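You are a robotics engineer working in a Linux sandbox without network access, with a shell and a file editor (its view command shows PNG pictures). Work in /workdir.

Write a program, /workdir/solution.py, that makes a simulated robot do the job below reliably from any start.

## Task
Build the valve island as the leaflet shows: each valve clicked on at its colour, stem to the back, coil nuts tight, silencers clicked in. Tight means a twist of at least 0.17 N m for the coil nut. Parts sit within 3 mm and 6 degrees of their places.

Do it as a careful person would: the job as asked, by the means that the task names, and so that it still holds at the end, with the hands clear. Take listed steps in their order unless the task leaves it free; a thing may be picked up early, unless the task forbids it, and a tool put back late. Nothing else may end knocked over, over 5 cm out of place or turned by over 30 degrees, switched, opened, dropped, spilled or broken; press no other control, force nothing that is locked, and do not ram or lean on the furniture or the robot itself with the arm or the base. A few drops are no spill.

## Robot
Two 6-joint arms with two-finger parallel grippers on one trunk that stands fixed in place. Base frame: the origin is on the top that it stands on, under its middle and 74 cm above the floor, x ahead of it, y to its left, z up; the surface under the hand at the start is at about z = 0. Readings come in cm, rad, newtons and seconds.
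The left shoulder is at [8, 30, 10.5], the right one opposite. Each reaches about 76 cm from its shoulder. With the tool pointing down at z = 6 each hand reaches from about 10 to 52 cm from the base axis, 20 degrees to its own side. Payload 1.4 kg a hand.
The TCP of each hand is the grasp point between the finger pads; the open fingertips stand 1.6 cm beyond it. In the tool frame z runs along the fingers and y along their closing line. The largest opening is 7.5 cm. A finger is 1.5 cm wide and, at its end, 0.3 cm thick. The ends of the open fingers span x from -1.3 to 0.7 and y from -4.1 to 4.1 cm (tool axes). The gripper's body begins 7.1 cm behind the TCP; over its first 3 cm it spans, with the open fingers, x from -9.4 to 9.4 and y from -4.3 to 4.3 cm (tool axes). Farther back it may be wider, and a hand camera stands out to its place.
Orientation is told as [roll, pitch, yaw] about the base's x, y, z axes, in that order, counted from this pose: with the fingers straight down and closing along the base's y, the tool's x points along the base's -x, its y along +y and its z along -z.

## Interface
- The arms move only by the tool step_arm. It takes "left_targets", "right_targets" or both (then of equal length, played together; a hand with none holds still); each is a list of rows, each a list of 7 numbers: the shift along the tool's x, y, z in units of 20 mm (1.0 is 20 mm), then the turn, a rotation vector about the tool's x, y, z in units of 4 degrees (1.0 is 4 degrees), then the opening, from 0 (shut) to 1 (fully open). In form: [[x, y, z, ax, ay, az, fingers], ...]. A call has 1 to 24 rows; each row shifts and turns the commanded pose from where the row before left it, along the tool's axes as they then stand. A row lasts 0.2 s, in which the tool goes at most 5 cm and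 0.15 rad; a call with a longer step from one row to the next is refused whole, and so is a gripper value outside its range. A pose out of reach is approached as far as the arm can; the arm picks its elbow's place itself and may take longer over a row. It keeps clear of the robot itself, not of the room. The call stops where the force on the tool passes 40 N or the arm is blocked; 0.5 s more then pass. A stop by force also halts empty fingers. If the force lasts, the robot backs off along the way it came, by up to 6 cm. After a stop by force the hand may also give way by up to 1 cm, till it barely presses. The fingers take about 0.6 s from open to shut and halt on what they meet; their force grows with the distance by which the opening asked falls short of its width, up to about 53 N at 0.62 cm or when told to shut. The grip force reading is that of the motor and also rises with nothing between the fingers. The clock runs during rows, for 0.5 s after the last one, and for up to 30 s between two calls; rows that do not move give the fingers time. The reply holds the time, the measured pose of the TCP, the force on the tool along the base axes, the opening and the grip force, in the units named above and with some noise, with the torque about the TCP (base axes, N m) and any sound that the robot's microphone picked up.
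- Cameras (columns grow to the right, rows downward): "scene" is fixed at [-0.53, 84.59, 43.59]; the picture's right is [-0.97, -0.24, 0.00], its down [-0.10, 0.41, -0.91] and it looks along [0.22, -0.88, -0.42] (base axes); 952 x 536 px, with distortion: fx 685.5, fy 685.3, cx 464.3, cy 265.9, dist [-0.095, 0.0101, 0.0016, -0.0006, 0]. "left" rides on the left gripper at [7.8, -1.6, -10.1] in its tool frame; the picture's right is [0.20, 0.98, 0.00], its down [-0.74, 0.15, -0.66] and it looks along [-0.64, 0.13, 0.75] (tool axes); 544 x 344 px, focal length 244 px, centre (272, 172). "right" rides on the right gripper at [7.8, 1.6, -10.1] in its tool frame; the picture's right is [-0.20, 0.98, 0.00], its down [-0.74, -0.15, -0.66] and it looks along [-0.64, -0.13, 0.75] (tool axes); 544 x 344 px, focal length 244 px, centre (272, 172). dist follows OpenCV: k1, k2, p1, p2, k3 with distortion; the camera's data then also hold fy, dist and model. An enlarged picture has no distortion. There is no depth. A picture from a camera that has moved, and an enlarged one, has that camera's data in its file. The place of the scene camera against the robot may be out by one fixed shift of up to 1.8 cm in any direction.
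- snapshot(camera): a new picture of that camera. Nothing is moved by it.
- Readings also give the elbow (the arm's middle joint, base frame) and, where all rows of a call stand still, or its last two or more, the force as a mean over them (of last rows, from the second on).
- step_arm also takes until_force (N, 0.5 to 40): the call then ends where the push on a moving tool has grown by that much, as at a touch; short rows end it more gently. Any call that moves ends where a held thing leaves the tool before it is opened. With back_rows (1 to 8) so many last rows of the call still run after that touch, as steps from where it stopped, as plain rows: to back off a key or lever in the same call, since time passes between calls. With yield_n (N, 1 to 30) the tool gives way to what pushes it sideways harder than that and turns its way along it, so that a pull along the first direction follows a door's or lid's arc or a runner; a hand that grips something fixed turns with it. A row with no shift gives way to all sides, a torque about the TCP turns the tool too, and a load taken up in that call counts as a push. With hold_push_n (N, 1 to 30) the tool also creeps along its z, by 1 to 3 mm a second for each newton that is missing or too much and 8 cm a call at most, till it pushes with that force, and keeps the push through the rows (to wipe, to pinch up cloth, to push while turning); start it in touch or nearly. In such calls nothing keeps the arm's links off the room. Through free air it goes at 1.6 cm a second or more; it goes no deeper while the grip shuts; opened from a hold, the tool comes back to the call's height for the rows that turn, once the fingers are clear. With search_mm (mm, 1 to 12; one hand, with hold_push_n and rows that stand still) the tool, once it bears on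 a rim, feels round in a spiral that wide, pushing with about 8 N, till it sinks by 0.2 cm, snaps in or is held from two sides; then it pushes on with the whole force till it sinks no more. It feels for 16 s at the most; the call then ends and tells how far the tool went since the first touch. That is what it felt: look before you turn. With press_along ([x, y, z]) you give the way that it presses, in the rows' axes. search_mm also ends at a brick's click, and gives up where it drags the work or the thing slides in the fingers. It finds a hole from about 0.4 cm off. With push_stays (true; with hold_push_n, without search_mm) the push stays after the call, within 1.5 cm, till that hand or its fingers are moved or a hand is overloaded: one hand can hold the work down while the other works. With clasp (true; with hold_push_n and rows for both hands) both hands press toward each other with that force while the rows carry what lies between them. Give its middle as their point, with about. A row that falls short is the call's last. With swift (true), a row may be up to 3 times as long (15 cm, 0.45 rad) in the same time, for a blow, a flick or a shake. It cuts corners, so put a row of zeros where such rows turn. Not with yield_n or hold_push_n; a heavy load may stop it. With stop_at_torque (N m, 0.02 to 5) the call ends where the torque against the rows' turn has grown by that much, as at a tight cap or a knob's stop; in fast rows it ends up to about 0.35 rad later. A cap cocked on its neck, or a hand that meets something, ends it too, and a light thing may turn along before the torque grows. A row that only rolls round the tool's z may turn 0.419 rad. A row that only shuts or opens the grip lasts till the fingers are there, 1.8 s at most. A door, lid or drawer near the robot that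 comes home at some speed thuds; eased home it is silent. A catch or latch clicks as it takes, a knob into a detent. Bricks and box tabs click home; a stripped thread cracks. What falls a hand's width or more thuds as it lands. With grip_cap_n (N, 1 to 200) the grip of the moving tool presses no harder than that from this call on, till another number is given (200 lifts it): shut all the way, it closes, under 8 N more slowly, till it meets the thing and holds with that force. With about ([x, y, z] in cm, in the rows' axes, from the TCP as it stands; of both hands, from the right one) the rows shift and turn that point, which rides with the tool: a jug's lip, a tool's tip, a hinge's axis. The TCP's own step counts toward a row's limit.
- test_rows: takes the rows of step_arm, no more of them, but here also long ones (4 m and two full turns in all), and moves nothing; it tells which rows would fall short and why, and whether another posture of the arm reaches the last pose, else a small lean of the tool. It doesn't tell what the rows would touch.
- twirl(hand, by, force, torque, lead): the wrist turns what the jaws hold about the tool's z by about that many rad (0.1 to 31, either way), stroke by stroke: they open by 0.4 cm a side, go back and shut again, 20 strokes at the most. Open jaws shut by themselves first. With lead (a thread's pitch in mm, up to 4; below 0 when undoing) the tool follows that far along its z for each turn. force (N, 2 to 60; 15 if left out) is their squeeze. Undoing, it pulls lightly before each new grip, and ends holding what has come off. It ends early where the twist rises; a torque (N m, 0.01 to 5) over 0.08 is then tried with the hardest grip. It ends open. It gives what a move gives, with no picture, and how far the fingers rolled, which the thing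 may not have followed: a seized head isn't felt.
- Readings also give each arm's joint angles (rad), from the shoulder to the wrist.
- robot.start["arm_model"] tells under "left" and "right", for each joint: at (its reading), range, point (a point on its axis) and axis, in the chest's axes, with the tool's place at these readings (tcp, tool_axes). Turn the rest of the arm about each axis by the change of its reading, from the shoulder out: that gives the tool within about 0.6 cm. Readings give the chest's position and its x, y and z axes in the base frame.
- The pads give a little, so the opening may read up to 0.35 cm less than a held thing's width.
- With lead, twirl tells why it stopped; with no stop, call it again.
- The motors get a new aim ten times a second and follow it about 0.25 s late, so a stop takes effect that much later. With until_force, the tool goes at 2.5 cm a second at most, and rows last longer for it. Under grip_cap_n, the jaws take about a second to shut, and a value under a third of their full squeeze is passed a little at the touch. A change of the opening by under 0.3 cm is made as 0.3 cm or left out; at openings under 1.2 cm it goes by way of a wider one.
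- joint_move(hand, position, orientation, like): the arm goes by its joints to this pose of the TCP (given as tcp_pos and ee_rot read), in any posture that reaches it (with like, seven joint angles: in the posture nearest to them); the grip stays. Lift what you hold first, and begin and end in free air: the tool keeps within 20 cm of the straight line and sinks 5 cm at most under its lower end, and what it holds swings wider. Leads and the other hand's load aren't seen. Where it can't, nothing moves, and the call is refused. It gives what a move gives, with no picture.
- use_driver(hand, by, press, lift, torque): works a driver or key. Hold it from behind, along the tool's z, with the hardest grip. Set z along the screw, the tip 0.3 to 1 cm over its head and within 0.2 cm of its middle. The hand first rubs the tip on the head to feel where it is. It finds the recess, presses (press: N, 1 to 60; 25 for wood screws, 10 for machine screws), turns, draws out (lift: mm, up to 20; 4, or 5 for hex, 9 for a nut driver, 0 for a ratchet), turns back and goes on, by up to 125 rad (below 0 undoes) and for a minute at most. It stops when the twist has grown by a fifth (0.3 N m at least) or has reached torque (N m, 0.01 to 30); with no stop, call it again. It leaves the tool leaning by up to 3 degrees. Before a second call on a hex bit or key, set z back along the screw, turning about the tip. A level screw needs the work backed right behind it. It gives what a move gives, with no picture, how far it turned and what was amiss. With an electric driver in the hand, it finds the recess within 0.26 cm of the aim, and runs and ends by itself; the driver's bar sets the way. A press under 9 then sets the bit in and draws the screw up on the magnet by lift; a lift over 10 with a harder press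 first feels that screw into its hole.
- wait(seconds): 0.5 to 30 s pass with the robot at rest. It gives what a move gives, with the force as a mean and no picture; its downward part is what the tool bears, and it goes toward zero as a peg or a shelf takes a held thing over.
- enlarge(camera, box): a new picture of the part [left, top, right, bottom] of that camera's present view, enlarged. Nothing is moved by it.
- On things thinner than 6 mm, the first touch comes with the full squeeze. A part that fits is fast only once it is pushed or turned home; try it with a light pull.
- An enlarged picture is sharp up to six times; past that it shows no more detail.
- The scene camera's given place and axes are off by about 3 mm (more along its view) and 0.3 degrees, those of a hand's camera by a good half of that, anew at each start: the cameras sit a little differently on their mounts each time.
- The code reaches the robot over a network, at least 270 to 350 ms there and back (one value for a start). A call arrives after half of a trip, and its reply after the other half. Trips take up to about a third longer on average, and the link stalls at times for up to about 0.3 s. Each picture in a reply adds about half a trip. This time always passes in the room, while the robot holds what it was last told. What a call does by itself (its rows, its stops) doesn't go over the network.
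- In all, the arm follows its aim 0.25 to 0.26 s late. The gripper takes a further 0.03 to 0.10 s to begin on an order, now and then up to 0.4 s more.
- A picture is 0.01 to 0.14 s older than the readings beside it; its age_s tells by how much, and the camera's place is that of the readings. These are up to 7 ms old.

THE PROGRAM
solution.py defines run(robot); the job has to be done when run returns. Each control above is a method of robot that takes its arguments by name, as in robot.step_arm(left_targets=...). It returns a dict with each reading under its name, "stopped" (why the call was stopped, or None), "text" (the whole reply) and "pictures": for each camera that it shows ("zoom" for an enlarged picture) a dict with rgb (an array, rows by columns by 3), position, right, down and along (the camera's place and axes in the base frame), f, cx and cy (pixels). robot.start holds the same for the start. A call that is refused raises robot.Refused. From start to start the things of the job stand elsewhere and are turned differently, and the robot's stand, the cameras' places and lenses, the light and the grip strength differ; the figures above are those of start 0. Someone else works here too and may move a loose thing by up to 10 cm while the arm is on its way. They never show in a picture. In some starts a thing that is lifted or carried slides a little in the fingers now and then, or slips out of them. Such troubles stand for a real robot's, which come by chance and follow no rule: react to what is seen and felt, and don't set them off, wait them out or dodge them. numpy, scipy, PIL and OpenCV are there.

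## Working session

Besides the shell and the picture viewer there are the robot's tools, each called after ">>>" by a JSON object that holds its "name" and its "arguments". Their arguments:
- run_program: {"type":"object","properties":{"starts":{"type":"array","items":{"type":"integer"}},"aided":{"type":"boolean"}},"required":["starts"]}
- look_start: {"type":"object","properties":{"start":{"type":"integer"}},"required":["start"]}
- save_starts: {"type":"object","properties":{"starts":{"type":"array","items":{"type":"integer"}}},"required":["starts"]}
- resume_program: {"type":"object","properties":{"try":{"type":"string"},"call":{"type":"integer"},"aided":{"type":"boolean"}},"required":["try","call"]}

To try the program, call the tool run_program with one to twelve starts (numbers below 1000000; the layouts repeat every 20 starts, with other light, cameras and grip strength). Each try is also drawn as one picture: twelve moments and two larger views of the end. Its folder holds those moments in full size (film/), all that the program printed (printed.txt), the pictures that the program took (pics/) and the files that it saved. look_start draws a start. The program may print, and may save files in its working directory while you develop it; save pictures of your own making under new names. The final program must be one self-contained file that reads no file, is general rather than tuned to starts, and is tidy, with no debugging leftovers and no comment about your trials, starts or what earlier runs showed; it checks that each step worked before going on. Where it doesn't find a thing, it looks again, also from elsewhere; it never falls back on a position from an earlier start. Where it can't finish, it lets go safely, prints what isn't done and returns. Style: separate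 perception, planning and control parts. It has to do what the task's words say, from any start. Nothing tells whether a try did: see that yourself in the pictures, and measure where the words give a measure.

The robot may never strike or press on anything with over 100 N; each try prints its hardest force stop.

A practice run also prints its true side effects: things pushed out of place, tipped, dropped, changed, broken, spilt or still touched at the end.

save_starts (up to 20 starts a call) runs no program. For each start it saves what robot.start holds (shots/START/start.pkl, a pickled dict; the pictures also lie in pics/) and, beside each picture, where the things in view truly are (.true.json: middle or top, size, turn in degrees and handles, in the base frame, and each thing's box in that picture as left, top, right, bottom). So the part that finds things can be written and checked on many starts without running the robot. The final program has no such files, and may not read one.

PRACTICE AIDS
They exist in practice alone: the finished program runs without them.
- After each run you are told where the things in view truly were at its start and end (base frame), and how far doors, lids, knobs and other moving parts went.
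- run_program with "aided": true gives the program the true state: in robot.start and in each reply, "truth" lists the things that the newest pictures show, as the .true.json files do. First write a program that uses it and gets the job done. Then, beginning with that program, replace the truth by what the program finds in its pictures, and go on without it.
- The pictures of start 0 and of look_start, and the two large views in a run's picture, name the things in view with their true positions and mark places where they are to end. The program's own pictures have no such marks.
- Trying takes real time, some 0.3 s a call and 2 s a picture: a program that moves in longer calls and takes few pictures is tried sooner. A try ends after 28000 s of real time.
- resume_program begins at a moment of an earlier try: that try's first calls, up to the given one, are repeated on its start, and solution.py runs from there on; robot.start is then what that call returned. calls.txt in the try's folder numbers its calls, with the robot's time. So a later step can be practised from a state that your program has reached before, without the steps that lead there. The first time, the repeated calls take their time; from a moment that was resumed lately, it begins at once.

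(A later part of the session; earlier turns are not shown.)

```bash
cd /workdir; cat src/c_vision.py src/d_detect.py
```

```text
# ======================================================================================
# Perception: pictures, colours, and fitting a model to a picture
# ======================================================================================

MAT_TINT = np.exp([-0.30, 0.0, -0.12])


def ramp(value, zero, one):
    return np.clip((value - zero) / (one - zero), 0, 1)


class Colours:
    """How well colours, scaled so that the mat has brightness 1, agree with each material."""

    HUES = {"red": (1, 12), "orange": (37, 5), "brass": (50, 13), "yellow": (47, 8),
            "blue": (214, 16), "mat": (153, 18)}

    def __init__(self, rgb):
        hsv = cv2.cvtColor(np.ascontiguousarray(rgb, np.float32), cv2.COLOR_RGB2HSV)
        self.hue, self.value = hsv[..., 0], hsv[..., 2]
        self.chroma = hsv[..., 1] * self.value / (self.value + 0.06)

    def like(self, material):
        if material in self.HUES:
            hue, width = self.HUES[material]
            off = np.abs((self.hue - hue + 180) % 360 - 180)
            vivid = ramp(self.chroma, 0.08, 0.18) if material == "mat" else ramp(self.chroma, 0.1, 0.4)
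            return ramp(off, 2 * width, width) * vivid
        if material == "polished brass":
            return np.maximum(self.like("brass"), self.like("glare"))
        if material == "glare":
            return ramp(self.value, 1.3, 1.6) * ramp(self.chroma, 0.4, 0.3)
        if material == "hole":
            return ramp(self.value, 1.2, 0.7)
        if material in ("black", "finger"):
            return ramp(self.value, 1.1, 0.55) * ramp(self.chroma * self.value, 0.2, 0.09)
        if material == "sheen":
            return np.maximum(self.like("black"), ramp(self.value, 1.9, 1.4) * ramp(self.chroma, 0.22, 0.15))
        if material == "knurl":
            return np.maximum(ramp(np.abs(self.hue - 65), 50, 30), ramp(self.value, 0.5, 0.25))
        if material == "steel":
            return 1 - 0.6 * self.like("mat")
        if material in ("deck", "white"):
            return ramp(self.value, 0.45, 0.8) * ramp(self.chroma, 0.22, 0.12)
        return np.ones_like(self.value)


class View:
    """A picture with its lens; the camera's pose is kept apart from it."""

    def __init__(self, picture, balance=None):
        self.f, self.centre = picture["f"], np.array([picture["cx"], picture["cy"]])
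        rgb = picture["rgb"].astype(np.float32)
        overexposed = (rgb[..., 0] > 248) & (rgb[..., 2] < 0.7 * rgb[..., 1])
        rgb[overexposed, 0] = np.maximum(rgb[overexposed, 0], rgb[overexposed, 1] / 0.87)
        self.size = np.array(rgb.shape[1::-1])
        self.balance = self._mat_colour(rgb, balance)
        self.rgb = rgb / self.balance

    @staticmethod
    def _mat_colour(rgb, fallback):
        pixels = rgb[::4, ::4].reshape(-1, 3)
        log = np.log(pixels + 1)
        a, b = log[:, 0] - log[:, 1], log[:, 1] - log[:, 2]
        mat = pixels[(a < -0.18) & (a > -0.5) & (b > -0.03) & (b < 0.25) & (pixels[:, 1] > 40)]
        if len(mat) < 0.04 * len(pixels):
            return np.full(3, 115, np.float32) if fallback is None else fallback
        tint = np.median(mat / mat[:, 1:2], axis=0) / MAT_TINT
        return (tint * np.percentile(mat[:, 1], 65)).astype(np.float32)

    def project(self, points):
        return self.centre + self.f * points[..., :2] / np.maximum(points[..., 2:], 1e-3)

    def rays(self, pixels):
        rays = np.c_[(np.atleast_2d(pixels) - self.centre) / self.f, np.ones(len(np.atleast_2d(pixels)))]
        return rays / np.linalg.norm(rays, axis=1, keepdims=True)

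    def inside(self, pixels, margin=0):
        return ((pixels > margin) & (pixels < self.size - margin)).all(-1)

    def sample(self, pixels, image=None):
        grid = (pixels - 0.5).astype(np.float32)
        return cv2.remap(self.rgb if image is None else image, grid[..., 0], grid[..., 1],
                         cv2.INTER_LINEAR, borderMode=cv2.BORDER_REPLICATE)


class Edges:
    """A model's edges in one view, and how well the picture supports them at each sideways offset."""

    SIDE = 2

    def __init__(self, view, camera, shape, pose, scene, search, count):
        self.view, self.camera = view, camera
        self._choose(shape, pose, [(shape, pose)] + list(scene), count)
        if len(self.points):
            self._measure(int(np.clip(search, 3, 40)))

    def _choose(self, shape, pose, bodies, count):
        view, local = self.view, inverse(self.camera) @ pose
        eye = inverse(local)[:3, 3]
        spacing = 5 * np.linalg.norm(eye - shape.middle) / view.f
        parts = [(*s.outline(eye, spacing), s.weight) for s in shape.visible if s.weight]
        points, tangents = np.vstack([p[0] for p in parts]), np.vstack([p[1] for p in parts])
        weights = np.concatenate([np.full(len(p[0]), p[2]) for p in parts])
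        seen = moved(local, points)
        pixels = view.project(seen)
        along = view.project(seen + 0.01 * tangents @ local[:3, :3].T) - pixels
        normals = along[:, ::-1] * (1, -1) / (np.linalg.norm(along, axis=1, keepdims=True) + 1e-9)
        keep = np.flatnonzero(view.inside(pixels, 4) & (seen[:, 2] > 2))
        if len(keep) > 3 * count:
            keep = keep[np.linspace(0, len(keep) - 1, 3 * count).astype(int)]
        points, weights, seen, pixels, normals = (a[keep] for a in (points, weights, seen, pixels, normals))
        distance = np.linalg.norm(seen, axis=1)
        gap = np.maximum(1.5, 0.06 * view.f / distance)[:, None] * normals
        probes = np.vstack([pixels + k * gap for k in (-1, 1, -2.5, 2.5)])
        depth, what = cast(bodies, self.camera[:3, 3], view.rays(probes) @ self.camera[:3, :3].T)
        depth, what = depth.reshape(4, -1) - distance, what.reshape(4, -1, 3)
        own = what[..., 0] == 0
        hidden = np.where(own, depth < -0.7, depth < -0.25)
        touching = own[:2] & (np.abs(depth[:2]) < 0.7)
        good = touching.any(0) & ~hidden[:2].any(0) & ~(hidden[2:] & ~own[2:]).any(0) & (what[0] != what[1]).any(1)
        good = np.flatnonzero(good)
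        sides = np.c_[materials(bodies, what[0, good]), materials(bodies, what[1, good])]
        faint = np.isin(sides, ("mirror", "mat")).all(1)
        keep, sides = good[~faint], sides[~faint]
        self.points, self.pixels, self.normals, self.sides = points[keep], pixels[keep], normals[keep], sides
        self.weights = weights[keep] * np.where(sides[:, 0] == sides[:, 1], 0.5, 1.0)

    def _measure(self, search):
        self.search, k = search, self.SIDE
        offsets = np.arange(-search - k, search + k + 1)
        line = self.pixels[:, None] + offsets[:, None] * self.normals[:, None]
        along = self.normals[:, None, ::-1] * (1, -1)
        rgb = np.mean([self.view.sample(line + t * along) for t in (-1.5, 0, 1.5)], axis=0)
        step = rgb[:, k + 1:1 - k] - rgb[:, k - 1:-1 - k]
        grey = step.mean(2, keepdims=True)
        change = np.sqrt(grey[..., 0] ** 2 + 2 * ((step - grey) ** 2).sum(2))
        contrast = change / (rgb[:, k:-k].mean(2) + 0.4)
        colours = Colours(rgb)
        first, second = np.ones((2, *rgb.shape[:2]), np.float32)
        for material in np.unique(self.sides):
            like = colours.like(material)
            for side, store in enumerate((first, second)):
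                rows = self.sides[:, side] == material
                store[rows] = like[rows]
        right_way = (0.1 + 0.9 * first[:, :-2 * k]) * (0.1 + 0.9 * second[:, 2 * k:])
        wrong_way = (0.1 + 0.9 * first[:, 2 * k:]) * (0.1 + 0.9 * second[:, :-2 * k])
        agreement = np.sqrt(right_way) * np.minimum(1, right_way / wrong_way)
        before, here, after = change[:, :-2], change[:, 1:-1], change[:, 2:]
        peak = np.pad((here >= before) & (here > after), ((0, 0), (1, 1)))
        fraction = np.pad(0.5 * (after - before) / (2 * here - before - after + 1e-9), ((0, 0), (1, 1)))
        self.offsets = np.arange(-search, search + 1) + np.where(peak, fraction, 0)
        self.scores = peak * agreement * contrast ** 2 / (contrast ** 2 + 0.07 ** 2) * self.view.inside(line[:, k:-k], 2)

    def linearised(self, pose):
        """Each edge point's sideways offset at a pose, and its change with a small step of the pose."""
        local = inverse(self.camera) @ pose
        seen = moved(local, self.points)
        slope = np.c_[self.normals, -(self.normals * seen[:, :2]).sum(1) / seen[:, 2]] * self.view.f / seen[:, 2:]
        slope = slope @ local[:3, :3]
        return ((self.view.project(seen) - self.pixels) * self.normals).sum(1), np.c_[slope, np.cross(self.points, slope)]

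    def support(self, offsets, blur):
        """Summed support of rows of offsets."""
        smooth = cv2.GaussianBlur(self.scores.astype(np.float32), (2 * int(3 * blur) + 1, 1), blur,
                                  borderType=cv2.BORDER_CONSTANT)
        smooth = np.pad(np.minimum(smooth * blur * 2.5, 1), ((0, 0), (1, 1))) * self.weights[:, None]
        index = np.clip(np.rint(offsets).astype(np.int32) + self.search + 1, 0, 2 * self.search + 2)
        return smooth[np.arange(len(smooth)), index].sum(-1)

    def nearest(self, offsets, blur):
        """The best picture edge near each offset: the way to it and its worth."""
        miss = self.offsets - offsets[:, None]
        worth = self.scores * np.exp(-0.5 * (miss / blur) ** 2)
        rows, best = np.arange(len(worth)), worth.argmax(1)
        return miss[rows, best], worth[rows, best]


class Fit:
    """A fitted pose, the covariance of a small step from it, and the share of its edges that were found."""

    def __init__(self, pose, covariance, quality=0.0, count=0, edges=None):
        self.pose, self.covariance, self.quality, self.count, self.edges = pose, covariance, quality, count, edges
        self.share = 0.0


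def best_step(edges, pose, covariance, random):
    """Searches the likely steps from a pose for the one that the picture supports best."""
    offsets, slope = edges.linearised(pose)
    information = np.linalg.inv(covariance)
    reach = np.sqrt(np.mean(np.sum(slope @ covariance * slope, axis=1)))
    steps = random.multivariate_normal(np.zeros(6), covariance, 1200, method="cholesky")
    steps[0] = 0
    blur = max(1.0, reach / 3)
    while True:
        worth = edges.support(offsets + steps @ slope.T, blur) - 0.004 * edges.weights.sum() * np.sum(
            steps @ information * steps, axis=1)
        elite = steps[np.argsort(-worth)[:12]]
        if blur <= 1.0:
            return elite[0]
        local = np.linalg.inv(information + slope.T @ slope / (len(slope) * 0.4 * blur ** 2))
        steps = np.repeat(elite, 40, axis=0) + random.multivariate_normal(np.zeros(6), local, 480, method="cholesky")
        steps[::40] = elite
        blur = max(1.0, blur / 1.5)


def fit_model(view, camera, shape, expected, covariance, scene, start=None, count=300):
    """Fits a shape's pose to a view, given where it is expected and the other bodies in the scene."""
    random = np.random.default_rng(0)
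    information = np.linalg.inv(covariance)
    pose, open_range = expected if start is None else start, covariance
    result = Fit(expected, covariance)
    for attempt in range(3):
        local = inverse(camera) @ pose
        pixel = np.linalg.norm(moved(local, shape.middle)) / view.f
        reach = math.sqrt(open_range.diagonal()[:3].max() + open_range.diagonal()[3:].max() * shape.reach ** 2) / pixel
        edges = Edges(view, camera, shape, pose, scene, 2.2 * reach + 3, count)
        if len(edges.points) < 12:
            return result
        before = pose
        if attempt < 2:
            pose = pose @ from_step(best_step(edges, pose, open_range, random))
        for blur in (2.0, 1.5, 1.2, 1.0, 1.0):
            offsets, slope = edges.linearised(pose)
            miss, worth = edges.nearest(offsets, blur)
            weight = worth * edges.weights / (0.6 ** 2 + (0.015 / pixel) ** 2) / max(1, len(miss) / 40)
            normal = information + slope.T @ (slope * weight[:, None])
            pull = slope.T @ (weight * miss) + information @ to_step(inverse(pose) @ expected)
            pose = pose @ from_step(np.linalg.solve(normal, pull))
        offsets, slope = edges.linearised(pose)
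        worth = edges.nearest(offsets, max(1.2, 0.04 / pixel))[1]
        result = Fit(pose, np.linalg.inv(normal), worth @ edges.weights / edges.weights.sum(), len(worth), edges)
        change = np.abs(offsets - edges.linearised(before)[0]).mean()
        if change < 1.0:
            break
        open_range = np.linalg.inv(information + slope.T @ slope / (len(slope) * (0.3 * change + 1) ** 2))
    return result


# ======================================================================================
# Perception: finding things in one picture
# ======================================================================================

FIELD_LOW, FIELD_HIGH = np.array([-6.0, -62.0]), np.array([66.0, 70.0])
UNTELLING = ("none", "any", "mirror")


class Shot:
    """A picture from a hand's camera, with the arm's posture and opening when it was taken."""

    def __init__(self, picture, hand, width, calibration, balance=None):
        self.hand, self.width, self.calibration = hand, width, calibration
        self.view = View(picture, balance)
        self.q = calibration.chains[hand].backward(read_camera(picture) @ inverse(calibration.mounts[hand]))
        self.colours = Colours(cv2.GaussianBlur(self.view.rgb, (0, 0), max(0.6, self.view.f / 400)))
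        self.sighted = None

    @property
    def camera(self):
        """The camera's true pose: by the manifold where that was sighted, else by the calibration."""
        if self.sighted is None:
            return self.calibration.camera(self.hand, self.q)
        return self.calibration.manifold() @ inverse(self.sighted)

    @property
    def tool(self):
        return self.camera @ inverse(self.calibration.mount(self.hand))

    def hand_bodies(self):
        return hand_bodies(self.tool, self.width)

    def pixels(self, points):
        return self.view.project(moved(inverse(self.camera), points))

    def rays(self, pixels):
        return self.view.rays(pixels) @ self.camera[:3, :3].T

    def on_level(self, pixels, height):
        rays, eye = self.rays(pixels), self.camera[:3, 3]
        return eye + rays * (height - eye[2]) / np.minimum(rays[:, 2:], -1e-3)

    def sees(self, points, bodies=()):
        """Which points lie in the picture, hidden neither by the hand nor by other bodies."""
        offsets = np.atleast_2d(points) - self.camera[:3, 3]
        distance = np.linalg.norm(offsets, axis=1)
        depth = cast(self.hand_bodies() + list(bodies), self.camera[:3, 3], offsets / distance[:, None])[0]
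        return self.view.inside(self.pixels(np.atleast_2d(points)), 2) & (depth > distance - 0.2)

    def covered(self, bodies, margin=1, but=()):
        """A mask of the pixels that bodies cover, but for their faces of some materials."""
        columns, rows = np.meshgrid(*(np.arange(2, n, 4) for n in self.view.size))
        what = cast(bodies, self.camera[:3, 3], self.rays(np.c_[columns.ravel(), rows.ravel()]))[1]
        mask = ~np.isin(materials(bodies, what), ("none", *but)).reshape(rows.shape)
        mask = cv2.dilate(mask.astype(np.uint8), np.ones((2 * margin + 1,) * 2))
        return cv2.resize(mask, tuple(self.view.size.tolist()), interpolation=cv2.INTER_NEAREST) > 0


def round_kernel(size):
    return cv2.getStructuringElement(cv2.MORPH_ELLIPSE, (size, size))


def patches(shot, colour, hidden, height=1.5, narrowest=1.5, largest=45):
    """The middles of the patches of a colour, as places at a height above the table."""
    grid = np.stack(np.meshgrid(*(np.arange(a, b, 0.2) for a, b in zip(FIELD_LOW, FIELD_HIGH)), indexing="ij"), -1)
    pixels = shot.pixels(np.dstack([grid, np.full(grid.shape[:2], height)]))
    like = shot.view.sample(pixels, (shot.colours.like(colour) * ~hidden).astype(np.float32))
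    mask = ((like > 0.4) & shot.view.inside(pixels)).astype(np.uint8)
    if narrowest:
        mask = cv2.morphologyEx(mask, cv2.MORPH_CLOSE, round_kernel(7))
        mask = cv2.morphologyEx(mask, cv2.MORPH_OPEN, round_kernel(int(narrowest / 0.2)))
    _, _, stats, middles = cv2.connectedComponentsWithStats(mask)
    return [np.r_[FIELD_LOW + 0.2 * middle[::-1], height]
            for area, middle in zip(stats[1:, cv2.CC_STAT_AREA] * 0.04, middles[1:]) if 0.4 < area < largest]


def manifold_guesses(shot):
    """Poses and colour orders of the manifold, from pairs of coloured tabs that have the mat before them."""
    hidden, mat = shot.covered(shot.hand_bodies(), 0), shot.colours.like("mat").astype(np.float32)
    tabs = {c: [p for p in patches(shot, c, hidden, DECK - 0.2, 0, 9)
                if shot.view.sample(shot.pixels(p - np.outer((1.5, 2, 3), X))[None], mat).max() > 0.5] for c in COLOURS}
    for order in itertools.permutations(COLOURS):
        for i, j in itertools.combinations(range(3), 2):
            for first, second in itertools.product(tabs[order[i]], tabs[order[j]]):
                row = first - second
                if abs(np.linalg.norm(row) / (STATIONS[i] - STATIONS[j]) - 1) < 0.17 and row[1] > 2 * abs(row[0]):
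                    R = about(2, math.atan2(-row[0], row[1]))
                    yield frame((first + second) * (0.5, 0.5, 0) + R @ (3.4, -(STATIONS[i] + STATIONS[j]) / 2, 0), R), order


class Window:
    """A coarse grid of pixels round a place, on which the colours of a shape at rest are tried."""

    STEP, SLIDE = 0.25, 8

    def __init__(self, shot, place, reach, others):
        self.shot, self.eye = shot, shot.camera[:3, 3]
        local = moved(inverse(shot.camera), place)
        self.spacing = self.STEP * shot.view.f / local[2]
        half = int(reach * np.linalg.norm(local) / local[2] / self.STEP) + 1 + self.SLIDE
        steps = np.arange(-half, half + 1) * self.spacing
        self.middle = shot.pixels(place)
        self.grid = self.middle + np.stack(np.meshgrid(steps, steps), -1)
        rays = shot.rays(self.grid.reshape(-1, 2))
        open_view = cast(others, self.eye, rays)[0] > np.linalg.norm(local) - 0.5
        self.open = open_view.reshape(self.grid.shape[:2]) & shot.view.inside(self.grid)
        self.colours = Colours(shot.view.sample(self.grid, cv2.blur(shot.view.rgb, (max(1, int(self.spacing)),) * 2)))
        self.inner = rays.reshape(*self.grid.shape[:2], 3)[self.SLIDE:-self.SLIDE, self.SLIDE:-self.SLIDE]
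        self.gains = {}

    def best_place(self, shape, pose, pivot):
        """Slides a pose to where its colours fit best. Returns the area that they gain, and the pose."""
        what = cast([(shape, pose)], self.eye, self.inner.reshape(-1, 3))[1]
        faces = materials([(shape, pose)], what).reshape(self.inner.shape[:2])
        score = np.zeros((2 * self.SLIDE + 1,) * 2, np.float32)
        for material in set(np.unique(faces)) - set(UNTELLING):
            if material not in self.gains:
                gain = self.colours.like(material) - (0.7 if material in ("steel", "knurl") else 0.45)
                self.gains[material] = (gain * self.open).astype(np.float32)
            score += cv2.matchTemplate(self.gains[material], (faces == material).astype(np.float32), cv2.TM_CCORR)
        row, column = np.unravel_index(score.argmax(), score.shape)
        point = moved(pose, pivot)
        pixel = self.shot.pixels(point) + (np.array([column, row]) - self.SLIDE) * self.spacing
        return score.max() * self.STEP ** 2, shifted(pose, self.shot.on_level(pixel, point[2])[0] - point)


def resting_guesses(shot, kind, place, ways, others, count=4):
    """Of the ways of resting (number, level) near a place, the few poses whose colours agree best with the picture."""
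    reach = np.linalg.norm(kind.shape.corners - kind.body, axis=1).max()
    window, tried = Window(shot, place, reach, others), []
    for number, level in ways:
        rest, period = kind.rests[number]
        spot = shot.on_level(window.middle, level + moved(rest, kind.body)[2])[0]
        for yaw in np.arange(0, max(period - 0.01, 0.01), 18 * DEG):
            pose = frame((spot[0], spot[1], level), about(2, yaw)) @ rest
            tried.append((*window.best_place(kind.shape, pose, kind.body), (number, level), yaw, period + 1e-6))
    tried.sort(key=lambda t: -t[0])
    chosen = []
    for gain, pose, way, yaw, period in tried:
        apart = [abs((yaw - y + period / 2) % period - period / 2) for _, w, y in chosen if w == way]
        if gain > max(0.5, (0.8 if apart else 0.6) * tried[0][0]) and min(apart, default=HALF) > 25 * DEG:
            chosen.append((pose, way, yaw))
    return [(pose, way[0]) for pose, way, _ in chosen[:count]]


def resting_doubt(pose, shift, yaw, height=0.05, tilt=0.4 * DEG):
    """Covariance of a small step of a thing that may slide and turn on what carries it."""
    turn = adjoint(frame(R=pose[:3, :3].T))
    return turn @ spread((shift, shift, height), (tilt, tilt, yaw)) @ turn.T


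def colour_agreement(shot, shape, pose, others):
    """The share of a shape's picture that has the right colours, and the share of it that is in sight."""
    corners = shot.pixels(moved(pose, shape.corners))
    grid = np.stack(np.meshgrid(*np.linspace(corners.min(0), corners.max(0), 28).T), -1)
    rays, eye = shot.rays(grid.reshape(-1, 2)), shot.camera[:3, 3]
    depth, what = cast([(shape, pose)], eye, rays)
    faces = materials([(shape, pose)], what)
    telling = ~np.isin(faces, UNTELLING)
    in_sight = telling & (depth < cast(others, eye, rays)[0] + 0.05) & shot.view.inside(grid).ravel()
    colours = Colours(shot.view.sample(grid))
    agreeing = sum(colours.like(m).ravel()[in_sight & (faces == m)].sum() for m in np.unique(faces[in_sight]))
    return agreeing / (in_sight.sum() + 1e-9), in_sight.sum() / (telling.sum() + 1e-9)


def fit_part(shot, shape, pose, covariance, others):
    """Fits a part by its edges. The fit's quality also counts its colours, and its share tells how much was in sight."""
    fit = fit_model(shot.view, shot.camera, shape, pose, covariance, others, count=150)
    agreement, fit.share = colour_agreement(shot, shape, fit.pose, others)
    fit.quality = math.sqrt(fit.quality) * agreement
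    return fit


def label_evidence(shot, pose, others):
    """For each side of a coil, counted from its -x face: above zero where the light label shows, below where not."""
    across, up = np.meshgrid(np.linspace(-0.9, 0.9, 13), (-1.05, -0.9, -0.25, 0, 0.25, 0.9, 1.05))
    face = np.stack([np.full(up.shape, -1.41), across, up + COIL_HEIGHT / 2], -1)
    evidence = np.zeros(4)
    for side, spin in enumerate(spins(4)):
        points = moved(pose @ spin, face)
        pixels = shot.pixels(points)
        facing = -(pose @ spin)[:3, 0] @ unit(shot.camera[:3, 3] - points[3, 6])
        if facing > 0.15 and shot.sees(points.reshape(-1, 3), others).mean() > 0.9:
            grey = shot.view.sample(pixels).mean(2)
            ratio = (np.percentile(grey[2:5], 70) + 0.03) / (np.median(grey[[0, 1, 5, 6]]) + 0.03)
            sharpness = ramp(np.linalg.norm(pixels[0, 6] - pixels[-1, 6]), 4, 16) * ramp(facing, 0.15, 0.35)
            evidence[side] = sharpness * np.clip((ratio - 1.4) / 0.3, -1, 2)
    return evidence


def lens_of(picture):
    return {"size": np.array(picture["rgb"].shape[1::-1]), "centre": (picture["cx"], picture["cy"]), "f": picture["f"]}


def zoom_box(lens, points):
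    """The part of a picture, of the picture's own shape, that holds points given in the camera's frame."""
    size = lens["size"]
    pixels = np.clip(lens["centre"] + lens["f"] * points[:, :2] / np.maximum(points[:, 2:], 1), 0, size)
    extent = np.rint(size * np.clip((np.ptp(pixels, axis=0) / size).max(), 0.25, 1))
    corner = np.rint(np.clip((pixels.min(0) + pixels.max(0) - extent) / 2, 0, size - extent))
    return np.r_[corner, corner + extent].astype(int).tolist()
```

```bash
cd /workdir; cat src/e_scene.py src/f_kinematics.py
```

```text
# ======================================================================================
# Perception: the scene as it is known from all pictures
# ======================================================================================

GOOD_PART, FAIR_PART, GOOD_MANIFOLD = 0.55, 0.4, 0.55
WORK_ZONE = 37
LOOKS = {"brass": ["brass", "glare"]}


class Part:
    """A part. While it is held, grip is its pose in the tool's frame; once it is mounted, seat is its y on the manifold."""

    def __init__(self, kind, pose, quality):
        self.kind, self.pose, self.quality = kind, pose, quality
        self.grip, self.seat, self.mishaps = None, None, 0
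        self.tight, self.turned = kind is not NUT, 0.0
        self.label = np.zeros(4)

    @property
    def mounted(self):
        return self.seat is not None

    @property
    def middle(self):
        return moved(self.pose, self.kind.body)

    @property
    def label_known(self):
        second, first = np.sort(self.label)[-2:]
        return first - second > 1.2

    def weigh_label(self, shot, others):
        """Adds a picture's evidence on a coil's label, and turns the pose so that the label is on its -x face."""
        self.label += label_evidence(shot, self.pose, others)
        side = int(self.label.argmax())
        self.pose, self.label = self.pose @ spins(4)[side], np.roll(self.label, -side)


class Clutter:
    """What else stands on the table: wherever no picture has shown the bare mat, or a known thing, behind a place."""

    CELL = 0.5
    LEVELS = np.array([0.3, 1.0, 2.0, 3.5, 5.0, 7.0, 9.0, 11.0, 13.0])

    def __init__(self):
        axes = [np.arange(low, high, self.CELL) for low, high in zip(FIELD_LOW, FIELD_HIGH)]
        self.upright = np.stack(np.meshgrid(*axes, self.LEVELS, indexing="ij"), -1).astype(np.float32)
        self.leaning = self.upright + np.outer(self.LEVELS / LEAFLET_SLOPE, X).astype(np.float32)
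        self.unseen = np.ones((2, *self.upright.shape[:3]), bool)
        self._field = None

    def carve(self, shot, known, held=()):
        mat = cv2.morphologyEx((shot.colours.like("mat") > 0.5).astype(np.uint8), cv2.MORPH_OPEN, round_kernel(5))
        tape = (shot.colours.like("yellow") > 0.3) & cv2.dilate(mat, round_kernel(21))
        floor = cv2.morphologyEx(mat | tape | shot.covered(known), cv2.MORPH_CLOSE, round_kernel(5))
        floor = (floor > 0) & ~shot.covered(shot.hand_bodies() + list(held))
        for points, unseen in zip((self.upright, self.leaning), self.unseen):
            pixels = shot.pixels(points[unseen])
            free = shot.view.inside(pixels)
            free[free] = floor[tuple(pixels[free, ::-1].astype(int).T)]
            unseen[unseen] = ~free
        self._field = None

    def heights(self):
        """Columns where something may stand, and slopes where a leaflet may lean."""
        columns = np.r_[0, self.LEVELS[1:], self.LEVELS[-1] + 1][np.cumprod(self.unseen[0], axis=2).sum(2)]
        columns = ndimage.grey_opening(columns, size=(2, 2))
        leaning = ndimage.binary_opening(self.unseen[1].all(2), np.ones((3, 16)))
        leaning[:int((24 - FIELD_LOW[0]) / self.CELL)] = False
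        columns[ndimage.binary_dilation(leaning, np.ones((11, 3)))] = 0
        behind = np.cumsum(np.cumsum(leaning, axis=0) > 0, axis=0) * self.CELL
        return np.where(behind > 0, np.minimum(behind * LEAFLET_SLOPE, 27), columns)

    def distance(self, points):
        if self._field is None:
            heights = self.heights()[..., None]
            empty = (np.arange(64) * self.CELL > heights) | (heights == 0)
            self._field = (ndimage.distance_transform_edt(empty) * self.CELL - 0.25).astype(np.float32)
        index = (points - np.r_[FIELD_LOW, 0]) / self.CELL
        return ndimage.map_coordinates(self._field, index.T, order=1, mode="nearest")


class Scene:
    def __init__(self, calibration):
        self.calibration = calibration
        self.colours, self.manifold_shape, self.rack = None, None, None
        self.parts, self.clutter, self.last_seen = [], Clutter(), {}

    @property
    def manifold(self):
        return self.calibration.manifold()

    def fixtures(self):
        return [(self.manifold_shape, self.manifold)] + ([] if self.rack is None else [(RACK, self.rack)])

    def bodies(self, without=None):
        """The known things, but for the table and for what is held."""
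        return self.fixtures() + [(p.kind.shape, p.pose) for p in self.parts if p is not without and p.grip is None]

    def surroundings(self, shot, without=None):
        """Everything that shows in a shot, but for one part."""
        held = [(p.kind.shape, shot.tool @ p.grip) for p in self.parts if p.grip is not None and p is not without]
        return shot.hand_bodies() + self.bodies(without) + held + [(TABLE, np.eye(4))]

    def loose(self, kind):
        return [p for p in self.parts if p.kind is kind and not p.mounted]

    def missing(self, kind):
        return NEEDED[kind] - sum(p.kind is kind for p in self.parts)

    def forget(self, part, place, fallen):
        """Notes that a part is lost near a place."""
        self.parts.remove(part)
        self.last_seen[part.kind] = (place, fallen)

    def fit_held(self, shot, part):
        """A held part's pose in the tool's frame: near where it was, unless it fits clearly better farther off."""
        lever, others, best = adjoint(inverse(part.grip)), self.surroundings(shot, part), None
        for shift, swing, turn in ((0.15, 1.5, 0.8), (0.4, 7, 1.5), (0.9, 16, 3)):
            if swing < 10 or best.quality < 0.72:
                doubt = lever @ spread((shift, 0.12, shift), np.array([turn, swing, turn]) * DEG) @ lever.T
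                fit = fit_part(shot, part.kind.shape, shot.tool @ part.grip, doubt, others)
                best = fit if best is None or fit.quality > best.quality + 0.04 else best
        log("  grip", "q %.2f share %.2f" % (best.quality, best.share), to_step(inverse(shot.tool) @ best.pose @ inverse(part.grip)) * (1, 1, 1, 57, 57, 57))  #dev
        show(shot, best, part.kind.name)  #dev
        return inverse(shot.tool) @ best.pose if best.quality > FAIR_PART else part.grip

    def fit_seated(self, shot, part, y):
        """Fits a part that has been let go at a seat: on its guides, unless it fits clearly better off them."""
        seat, others = self.manifold @ part.kind.seated(y), self.surroundings(shot, part)
        guided, loose = (fit_part(shot, part.kind.shape, shifted(seat, 0.2 * Z), doubt, others) for doubt in (
            spread((0.04, 0.04, 0.35), (DEG, DEG, 3 * DEG)), spread((0.4, 0.4, 0.5), 7 * DEG)))
        fit = loose if loose.quality > guided.quality + 0.06 else guided
        show(shot, fit, part.kind.name)  #dev
        log("  off seat", part.kind.name, "q %.2f %.2f share %.2f" % (guided.quality, loose.quality, fit.share), to_step(inverse(seat) @ fit.pose) * (1, 1, 1, 57, 57, 57), truth_of(part, fit.pose))  #dev
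        fit.quality *= fit.share > 0.3
        return fit

    def off_seat(self, shot, part, y, fit):
        """Takes in a fit of a part at a seat. Returns the part's small step from the seat."""
        part.pose = fit.pose
        if part.kind is COIL:
            part.weigh_label(shot, self.surroundings(shot, part))
        return to_step(inverse(self.manifold @ part.kind.seated(y)) @ part.pose) * (1, 1, 1, 1, 1, not part.kind.round)

    def find_manifold(self, shots):
        """Looks for the manifold by its tabs and takes in the best sight of it."""
        lever = adjoint(frame((-3.4, 0, DECK)))
        doubt, sights = lever @ spread((0.3, 0.3, 0.8), (4 * DEG, 4 * DEG, 2 * DEG)) @ lever.T, []
        for shot in shots:
            others = shot.hand_bodies() + [(TABLE, np.eye(4))]
            for pose, order in manifold_guesses(shot):
                if self.colours in (None, order):
                    fit = fit_model(shot.view, shot.camera, manifold_shape(order), pose, doubt, others)
                    if fit.quality > GOOD_MANIFOLD and fit.count > 100:
                        sights.append((fit.quality * math.sqrt(fit.count), fit, shot, order))
        if not sights:
            return False
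        _, fit, shot, order = max(sights, key=lambda sight: sight[0])
        if self.colours is None:
            self.colours, self.manifold_shape = order, manifold_shape(order)
            self.calibration.state[:3] = *fit.pose[:2, 3], math.atan2(fit.pose[1, 0], fit.pose[0, 0])
        self._learn(shot, fit)
        return True

    def sight_manifold(self, shot):
        """Fits the manifold where it is expected, and learns from that where the camera is."""
        doubt = 6 * self.calibration.doubt(shot.hand, shot.q)
        island, members = self.manifold_shape, [self.manifold_shape]
        for part in self.parts:
            if part.mounted and part.kind in VALVES.values():
                island = island.joined(part.kind.shape, part.kind.seated(part.seat))
                members.append(part.kind.shape)
        others = [body for body in self.surroundings(shot) if body[0] not in members]
        fit = fit_model(shot.view, shot.camera, island, self.manifold, doubt, others)
        show(shot, fit)  #dev
        if fit.quality > GOOD_MANIFOLD and fit.count > 80:
            self._learn(shot, fit)
        return shot.sighted is not None

    def _learn(self, shot, fit):
        seen = inverse(shot.camera) @ fit.pose
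        self.calibration.learn(shot.hand, shot.q, seen, fit.covariance)
        shot.sighted = self.calibration.blend(shot.hand, shot.q, seen, fit.covariance)
        for part in self.parts:
            if part.mounted:
                part.pose = self.manifold @ part.kind.seated(part.seat)

    def _ways(self, kind, place, fallen):
        """The ways in which a part that is seen at a place may rest, each with the height of what carries it."""
        if self.rack is None:
            at_rack = kind is GASKET
        else:
            at_rack = RACK.distance(moved(inverse(self.rack), place[None]))[0] < 2.5
        levels = {0.0}
        if fallen:
            firm = [(p.kind.shape, p.pose) for p in self.parts if p.mounted] + self.fixtures()
            depths = [cast(firm, place * (1, 1, 0) + offset + 20 * Z, -Z[None])[0][0] for offset in (0, X, -X, Y, -Y)]
            levels |= {round(20 - depth, 1) for depth in depths if np.isfinite(depth)}
        ways = {(n, level) for n in range(len(kind.rests) if fallen else kind.usual) for level in levels}
        if kind is SILENCER or (kind is GASKET and at_rack):
            ways.discard((0, 0.0))
        if at_rack and kind.stored:
            ways.add((0, kind.stored))
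        return sorted(ways)

    def _judge(self, kind, pose, shots, without=None):
        """Fits a guess in the first shot and checks it in the two others that show it best."""
        def fitted(shot, start, shift, yaw):
            return fit_part(shot, kind.shape, start, resting_doubt(start, shift, yaw), self.surroundings(shot, without))

        fits = [fitted(shots[0], pose, 0.25, 7 * DEG)]
        pose, middle = fits[0].pose, moved(fits[0].pose, kind.body)
        if fits[0].quality < 0.7 * GOOD_PART or fits[0].share < 0.5:
            return 0.0, pose
        corners = moved(pose, kind.shape.solids[0].corners)
        showing = [s for s in shots[1:] if s.sees(corners).mean() > 0.8]
        showing.sort(key=lambda s: np.linalg.norm(s.camera[:3, 3] - middle))
        fits += [fit for fit in (fitted(s, pose, 0.2, 4 * DEG) for s in showing[:2]) if fit.share > 0.6]
        places = np.array([moved(fit.pose, kind.body) for fit in fits])
        qualities = np.array([fit.quality for fit in fits])
        mean = np.average(places, axis=0, weights=qualities ** 2 + 1e-9)
        scatter = np.linalg.norm(places - mean, axis=1).mean()
        return (qualities.mean() + qualities.max()) / 2 - 0.3 * max(0, scatter - 0.12), shifted(pose, mean - middle)

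    def identify(self, kinds, place, shots, fallen, without=None):
        """The part that best explains a patch of colour in the first shot, or None."""
        others, found = self.surroundings(shots[0], without)[:-1], []
        for kind in kinds:
            for pose, way in resting_guesses(shots[0], kind, place, self._ways(kind, place, fallen), others):
                quality, pose = self._judge(kind, pose, shots, without)
                found.append(Part(kind, pose, quality - (way >= kind.usual) * (0.22 if kind is NUT else 0.04)))
        best = max(found, key=lambda part: part.quality, default=None)
        return best if best and best.quality > GOOD_PART else None

    def search(self, shots, wanted=tuple(NEEDED), near=None, fallen=False):
        """Looks in shots for the wanted parts that are missing: in the work zone, or round a place."""
        hidden = [shot.covered(self.surroundings(shot), but=("mat", "white", "deck", "mirror")) for shot in shots]
        for colour in dict.fromkeys(kind.colour for kind in wanted if self.missing(kind) > 0):
            kinds = [kind for kind in NEEDED if kind.colour == colour]
            seeds = [(shot, place) for shot, mask in zip(shots, hidden) for look in LOOKS.get(colour, [colour])
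                     for place in patches(shot, look, mask) if self._may_lie_at(place, near)]
            seeds.sort(key=lambda seed: np.linalg.norm(seed[0].camera[:3, 3] - seed[1]))
            found, refused = [], []
            for shot, place in seeds:
                ray = unit(place - shot.camera[:3, 3])[None]
                if (np.isfinite(cast([(p.kind.shape, p.pose) for p in found], shot.camera[:3, 3], ray)[0][0])
                        or sum(np.linalg.norm(place - other) < 2 for other in refused) >= 4):
                    continue
                part = self.identify(kinds, place, [shot] + [s for s in shots if s is not shot], fallen)
                if part and all(np.linalg.norm(part.middle - p.middle) > 1.7 for p in found + self.parts):
                    found.append(part)
                else:
                    refused.append(place)
            for part in sorted(found, key=lambda p: -p.quality):
                if self.missing(part.kind) > 0:
                    self.parts.append(part)
                    for shot in shots if part.kind is COIL else ():
                        part.weigh_label(shot, self.surroundings(shot, part))

    def _may_lie_at(self, place, near):
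        x, y, _ = moved(inverse(self.manifold), place)
        if near is not None:
            return np.linalg.norm(place - near) < 16
        return abs(y) < WORK_ZONE and x < 29 and np.linalg.norm(place[:2]) > 5

    def find_rack(self, shots):
        """Fits the rack under the gaskets that it holds."""
        sights = []
        for gasket, post in itertools.product([p for p in self.loose(GASKET) if p.pose[2, 3] > 1], POSTS):
            pose = frame(gasket.pose[:3, 3] * (1, 1, 0), self.manifold[:3, :3]) @ frame(-Y * post)
            for shot in sorted(shots, key=lambda s: -s.sees(moved(pose, RACK.skin[::10])).mean())[:2]:
                fit = fit_model(shot.view, shot.camera, RACK, pose, resting_doubt(pose, 0.3, 2 * DEG), self.surroundings(shot))
                sights.append((fit.quality * math.sqrt(fit.count), fit.quality, fit.pose))
        _, quality, pose = max(sights, key=lambda sight: sight[0], default=(0, 0, None))
        self.rack = pose if quality > 0.45 else None

    def carve(self, shots):
        for shot in shots:
            held = [(p.kind.shape, shot.tool @ p.grip) for p in self.parts if p.grip is not None]
            self.clutter.carve(shot, self.bodies(), held)


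# ======================================================================================
# Kinematics of the arms, and their calibration against the manifold
# ======================================================================================

HANDS = ("left", "right")
TOOL_DOWN = np.diag([-1.0, 1.0, -1.0])
STIFFNESS = np.array([80.0, 80.0, 80.0, 10.0, 10.0, 10.0])


def about(axis, angles):
    """Rotations about one of the three axes, for an array of angles."""
    i, j = (axis + 1) % 3, (axis + 2) % 3
    R = np.zeros((*np.shape(angles), 3, 3))
    R[..., axis, axis] = 1
    R[..., i, i] = R[..., j, j] = np.cos(angles)
    R[..., j, i] = np.sin(angles)
    R[..., i, j] = -R[..., j, i]
    return R


def read_pose(reply, hand):
    roll, pitch, yaw = reply[hand + "_ee_rot"]
    return frame(reply[hand + "_tcp_pos"], about(2, yaw) @ about(1, pitch) @ about(0, roll) @ TOOL_DOWN)


def read_camera(picture):
    u, _, v = np.linalg.svd(np.c_[picture["right"], picture["down"], picture["along"]])
    return frame(picture["position"], u @ v)


class Chain:
    """An arm with a waist, three pitch joints and a wrist whose two axes meet. Works on arrays of postures."""

    def __init__(self, model, chest):
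        used = [i for i, (low, high) in enumerate(model["range"]) if high > low]
        at, points, axes, self.limits = (np.array(model[k], float)[used] for k in ("at", "point", "axis", "range"))
        self.signs = np.sign([axes[0, 2], 1, 1, 1, axes[4, 0], axes[5, 2]])
        self.base = (points[0] + chest) * (1, 1, 0)
        wrist = points[5] + axes[5] * ((points[4] - points[5]) @ axes[5])
        upper, fore = points[2] - points[1], points[3] - points[2]
        self.shoulder = np.array([np.hypot(*(points[1] - points[0])[:2]), points[1, 2] + chest[2]])
        self.lengths = [np.linalg.norm(link) for link in (upper, fore, wrist - points[3])]
        self.crook = angle_between(upper, fore) - at[2]
        self.tool = np.array(model["tool_axes"]) @ (model["tcp"] - wrist)
        self.barred = []

    def joints(self, q):
        """Where the shoulder, the elbow, the forearm's end and the wrist are."""
        slopes = np.cumsum(q[..., 1:4], axis=-1) + (0, self.crook, 0)
        links = np.stack([np.sin(slopes), np.cos(slopes)], axis=-1) * np.array(self.lengths)[:, None]
        planar = self.shoulder + np.cumsum(np.concatenate([0 * links[..., :1, :], links], axis=-2), axis=-2)
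        waist = self.signs[0] * q[..., :1]
        return self.base + np.stack([planar[..., 0] * np.cos(waist), planar[..., 0] * np.sin(waist), planar[..., 1]], -1)

    def wrist_axes(self, q):
        return about(2, self.signs[0] * q[..., 0]) @ about(1, q[..., 1:4].sum(-1) - math.pi)

    def forward(self, q):
        T = np.zeros((*q.shape[:-1], 4, 4))
        T[..., :3, :3] = (self.wrist_axes(q) @ about(0, self.signs[4] * (q[..., 4] - math.pi / 2))
                          @ about(2, self.signs[5] * q[..., 5]) @ TOOL_DOWN)
        T[..., :3, 3] = self.joints(q)[..., 3, :] + T[..., :3, :3] @ self.tool
        T[..., 3, 3] = 1
        return T

    def backward(self, T):
        """The postures for tool poses, whatever the joints' limits."""
        wrist = T[..., :3, 3] - T[..., :3, :3] @ self.tool - self.base
        waist = np.arctan2(wrist[..., 1], wrist[..., 0])
        R = about(2, -waist) @ T[..., :3, :3] @ TOOL_DOWN
        pitch = np.arctan2(R[..., 0, 2], R[..., 2, 2]) + math.pi
        lean, roll = -np.arcsin(np.clip(R[..., 1, 2], -1, 1)), np.arctan2(R[..., 1, 0], R[..., 1, 1])
        upper, fore, drop = self.lengths
        out = np.hypot(wrist[..., 0], wrist[..., 1]) - drop * np.sin(pitch) - self.shoulder[0]
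        up = wrist[..., 2] - drop * np.cos(pitch) - self.shoulder[1]
        bend = np.arccos(np.clip((out ** 2 + up ** 2 - upper ** 2 - fore ** 2) / (2 * upper * fore), -1, 1))
        shoulder = np.arctan2(out, up) - np.arctan2(fore * np.sin(bend), upper + fore * np.cos(bend))
        elbow = bend - self.crook
        return self.signs * np.stack([waist, shoulder, elbow, pitch - shoulder - elbow, lean, roll], -1) + (
            0, 0, 0, 0, math.pi / 2, 0)

    def margin(self, q):
        """How far postures are from the nearest limit of a joint, or from a stretched elbow."""
        return np.minimum(np.minimum(q - self.limits[:, 0], self.limits[:, 1] - q).min(-1), q[..., 2] - 0.55)

    def slope(self, q, point):
        """How a point of the tool moves with each joint."""
        poses = self.forward(q + 1e-5 * np.eye(7, 6))
        places = poses[:, :3, :3] @ point + poses[:, :3, 3]
        return (places[:6] - places[6]) / 1e-5

    def wind_up(self, q, force, point):
        """How far the joints' aims must lead for the tool to press with a force (N) at a point of its own."""
        return self.slope(q, point) @ force / 100 / STIFFNESS


class Calibration:
    """Where the tools and their cameras truly are for given readings; learnt from sights of the manifold.

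    The state holds the manifold's place and turn, then for each arm six joint offsets, a shift and
    a small step of the camera on its mount.
    """

    RESIDUE = spread(0.09, 0.35 * DEG)

    def __init__(self, start):
        self.chains = {h: Chain(start["arm_model"][h], np.array(start["chest position"])) for h in HANDS}
        self.mounts = {h: inverse(read_pose(start, h)) @ read_camera(start["pictures"][h]) for h in HANDS}
        self.rest = {h: self.chains[h].backward(read_pose(start, h)) for h in HANDS}
        arm = np.r_[np.array([1, 1, 1.5, 3.5, 3, 1.5]) * DEG, [0.35] * 3, [0.15] * 3, [0.2 * DEG] * 3]
        self.state, self.covariance = np.zeros(33), np.diag(np.r_[30, 30, 0.3, arm, arm] ** 2)

    def _terms(self, hand, state=None):
        terms = (self.state if state is None else state)[3 + 15 * HANDS.index(hand):][:15]
        rest = self.chains[hand].forward(self.rest[hand] + np.outer((0, 1), terms[:6]))[:, :3, 3]
        return terms[:6], terms[6:9] + rest[0] - rest[1], terms[9:]

    def manifold(self, state=None):
        x, y, turn = (self.state if state is None else state)[:3]
        return frame((x, y, 0), about(2, turn))

    def tool(self, hand, q, state=None):
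        offsets, shift, _ = self._terms(hand, state)
        T = self.chains[hand].forward(q + offsets)
        T[..., :3, 3] += shift
        return T

    def mount(self, hand, state=None):
        return self.mounts[hand] @ from_step(self._terms(hand, state)[2])

    def camera(self, hand, q, state=None):
        return self.tool(hand, q, state) @ self.mount(hand, state)

    def posture(self, hand, T):
        """The readings at which the tool truly is at the given poses."""
        offsets, shift, _ = self._terms(hand)
        T = np.array(T)
        T[..., :3, 3] -= shift
        return self.chains[hand].backward(T) - offsets

    def leaning_posture(self, hand, T):
        """As posture; but where the wrist cannot pitch down so far, the tool leans outward as little as it must."""
        chain, T = self.chains[hand], np.array(T)
        for _ in range(5):
            q = self.posture(hand, T)
            excess, waist = np.maximum(0, q[..., 3] - chain.limits[3, 1] + 0.035), chain.signs[0] * q[..., 0]
            T[..., :3, :3] = about(2, waist) @ about(1, -0.6 * excess) @ about(2, -waist) @ T[..., :3, :3]
        return q

    def expect(self, hand, q, state=None):
        """The manifold's pose in the camera, its change with the state, and the noise of that model."""
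        state = self.state if state is None else state
        seen = [inverse(self.camera(hand, q, x)) @ self.manifold(x) for x in state + 1e-5 * np.eye(34, 33, -1)]
        slope = np.array([to_step(inverse(seen[0]) @ T) for T in seen[1:]]).T / 1e-5
        lever = adjoint(inverse(self.manifold(state)) @ self.tool(hand, q, state))
        return seen[0], slope, lever @ self.RESIDUE @ lever.T

    def doubt(self, hand, q):
        """Covariance of a small step of the manifold, as that camera would see it."""
        _, slope, noise = self.expect(hand, q)
        return slope @ self.covariance @ slope.T + noise

    def learn(self, hand, q, seen, covariance):
        """Takes in the manifold's pose as one camera saw it."""
        state = self.state
        for _ in range(3):
            expected, slope, noise = self.expect(hand, q, state)
            gain = self.covariance @ slope.T @ np.linalg.inv(slope @ self.covariance @ slope.T + noise + covariance)
            state = self.state + gain @ (to_step(inverse(expected) @ seen) + slope @ (state - self.state))
        self.state = state
        self.covariance = self.covariance - gain @ slope @ self.covariance
        self.covariance = (self.covariance + self.covariance.T) / 2

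    def blend(self, hand, q, seen, covariance):
        """The likeliest pose of the manifold in the camera, from a sight of it and from the model."""
        expected, _, noise = self.expect(hand, q)
        return expected @ from_step(noise @ np.linalg.solve(noise + covariance, to_step(inverse(expected) @ seen)))
```

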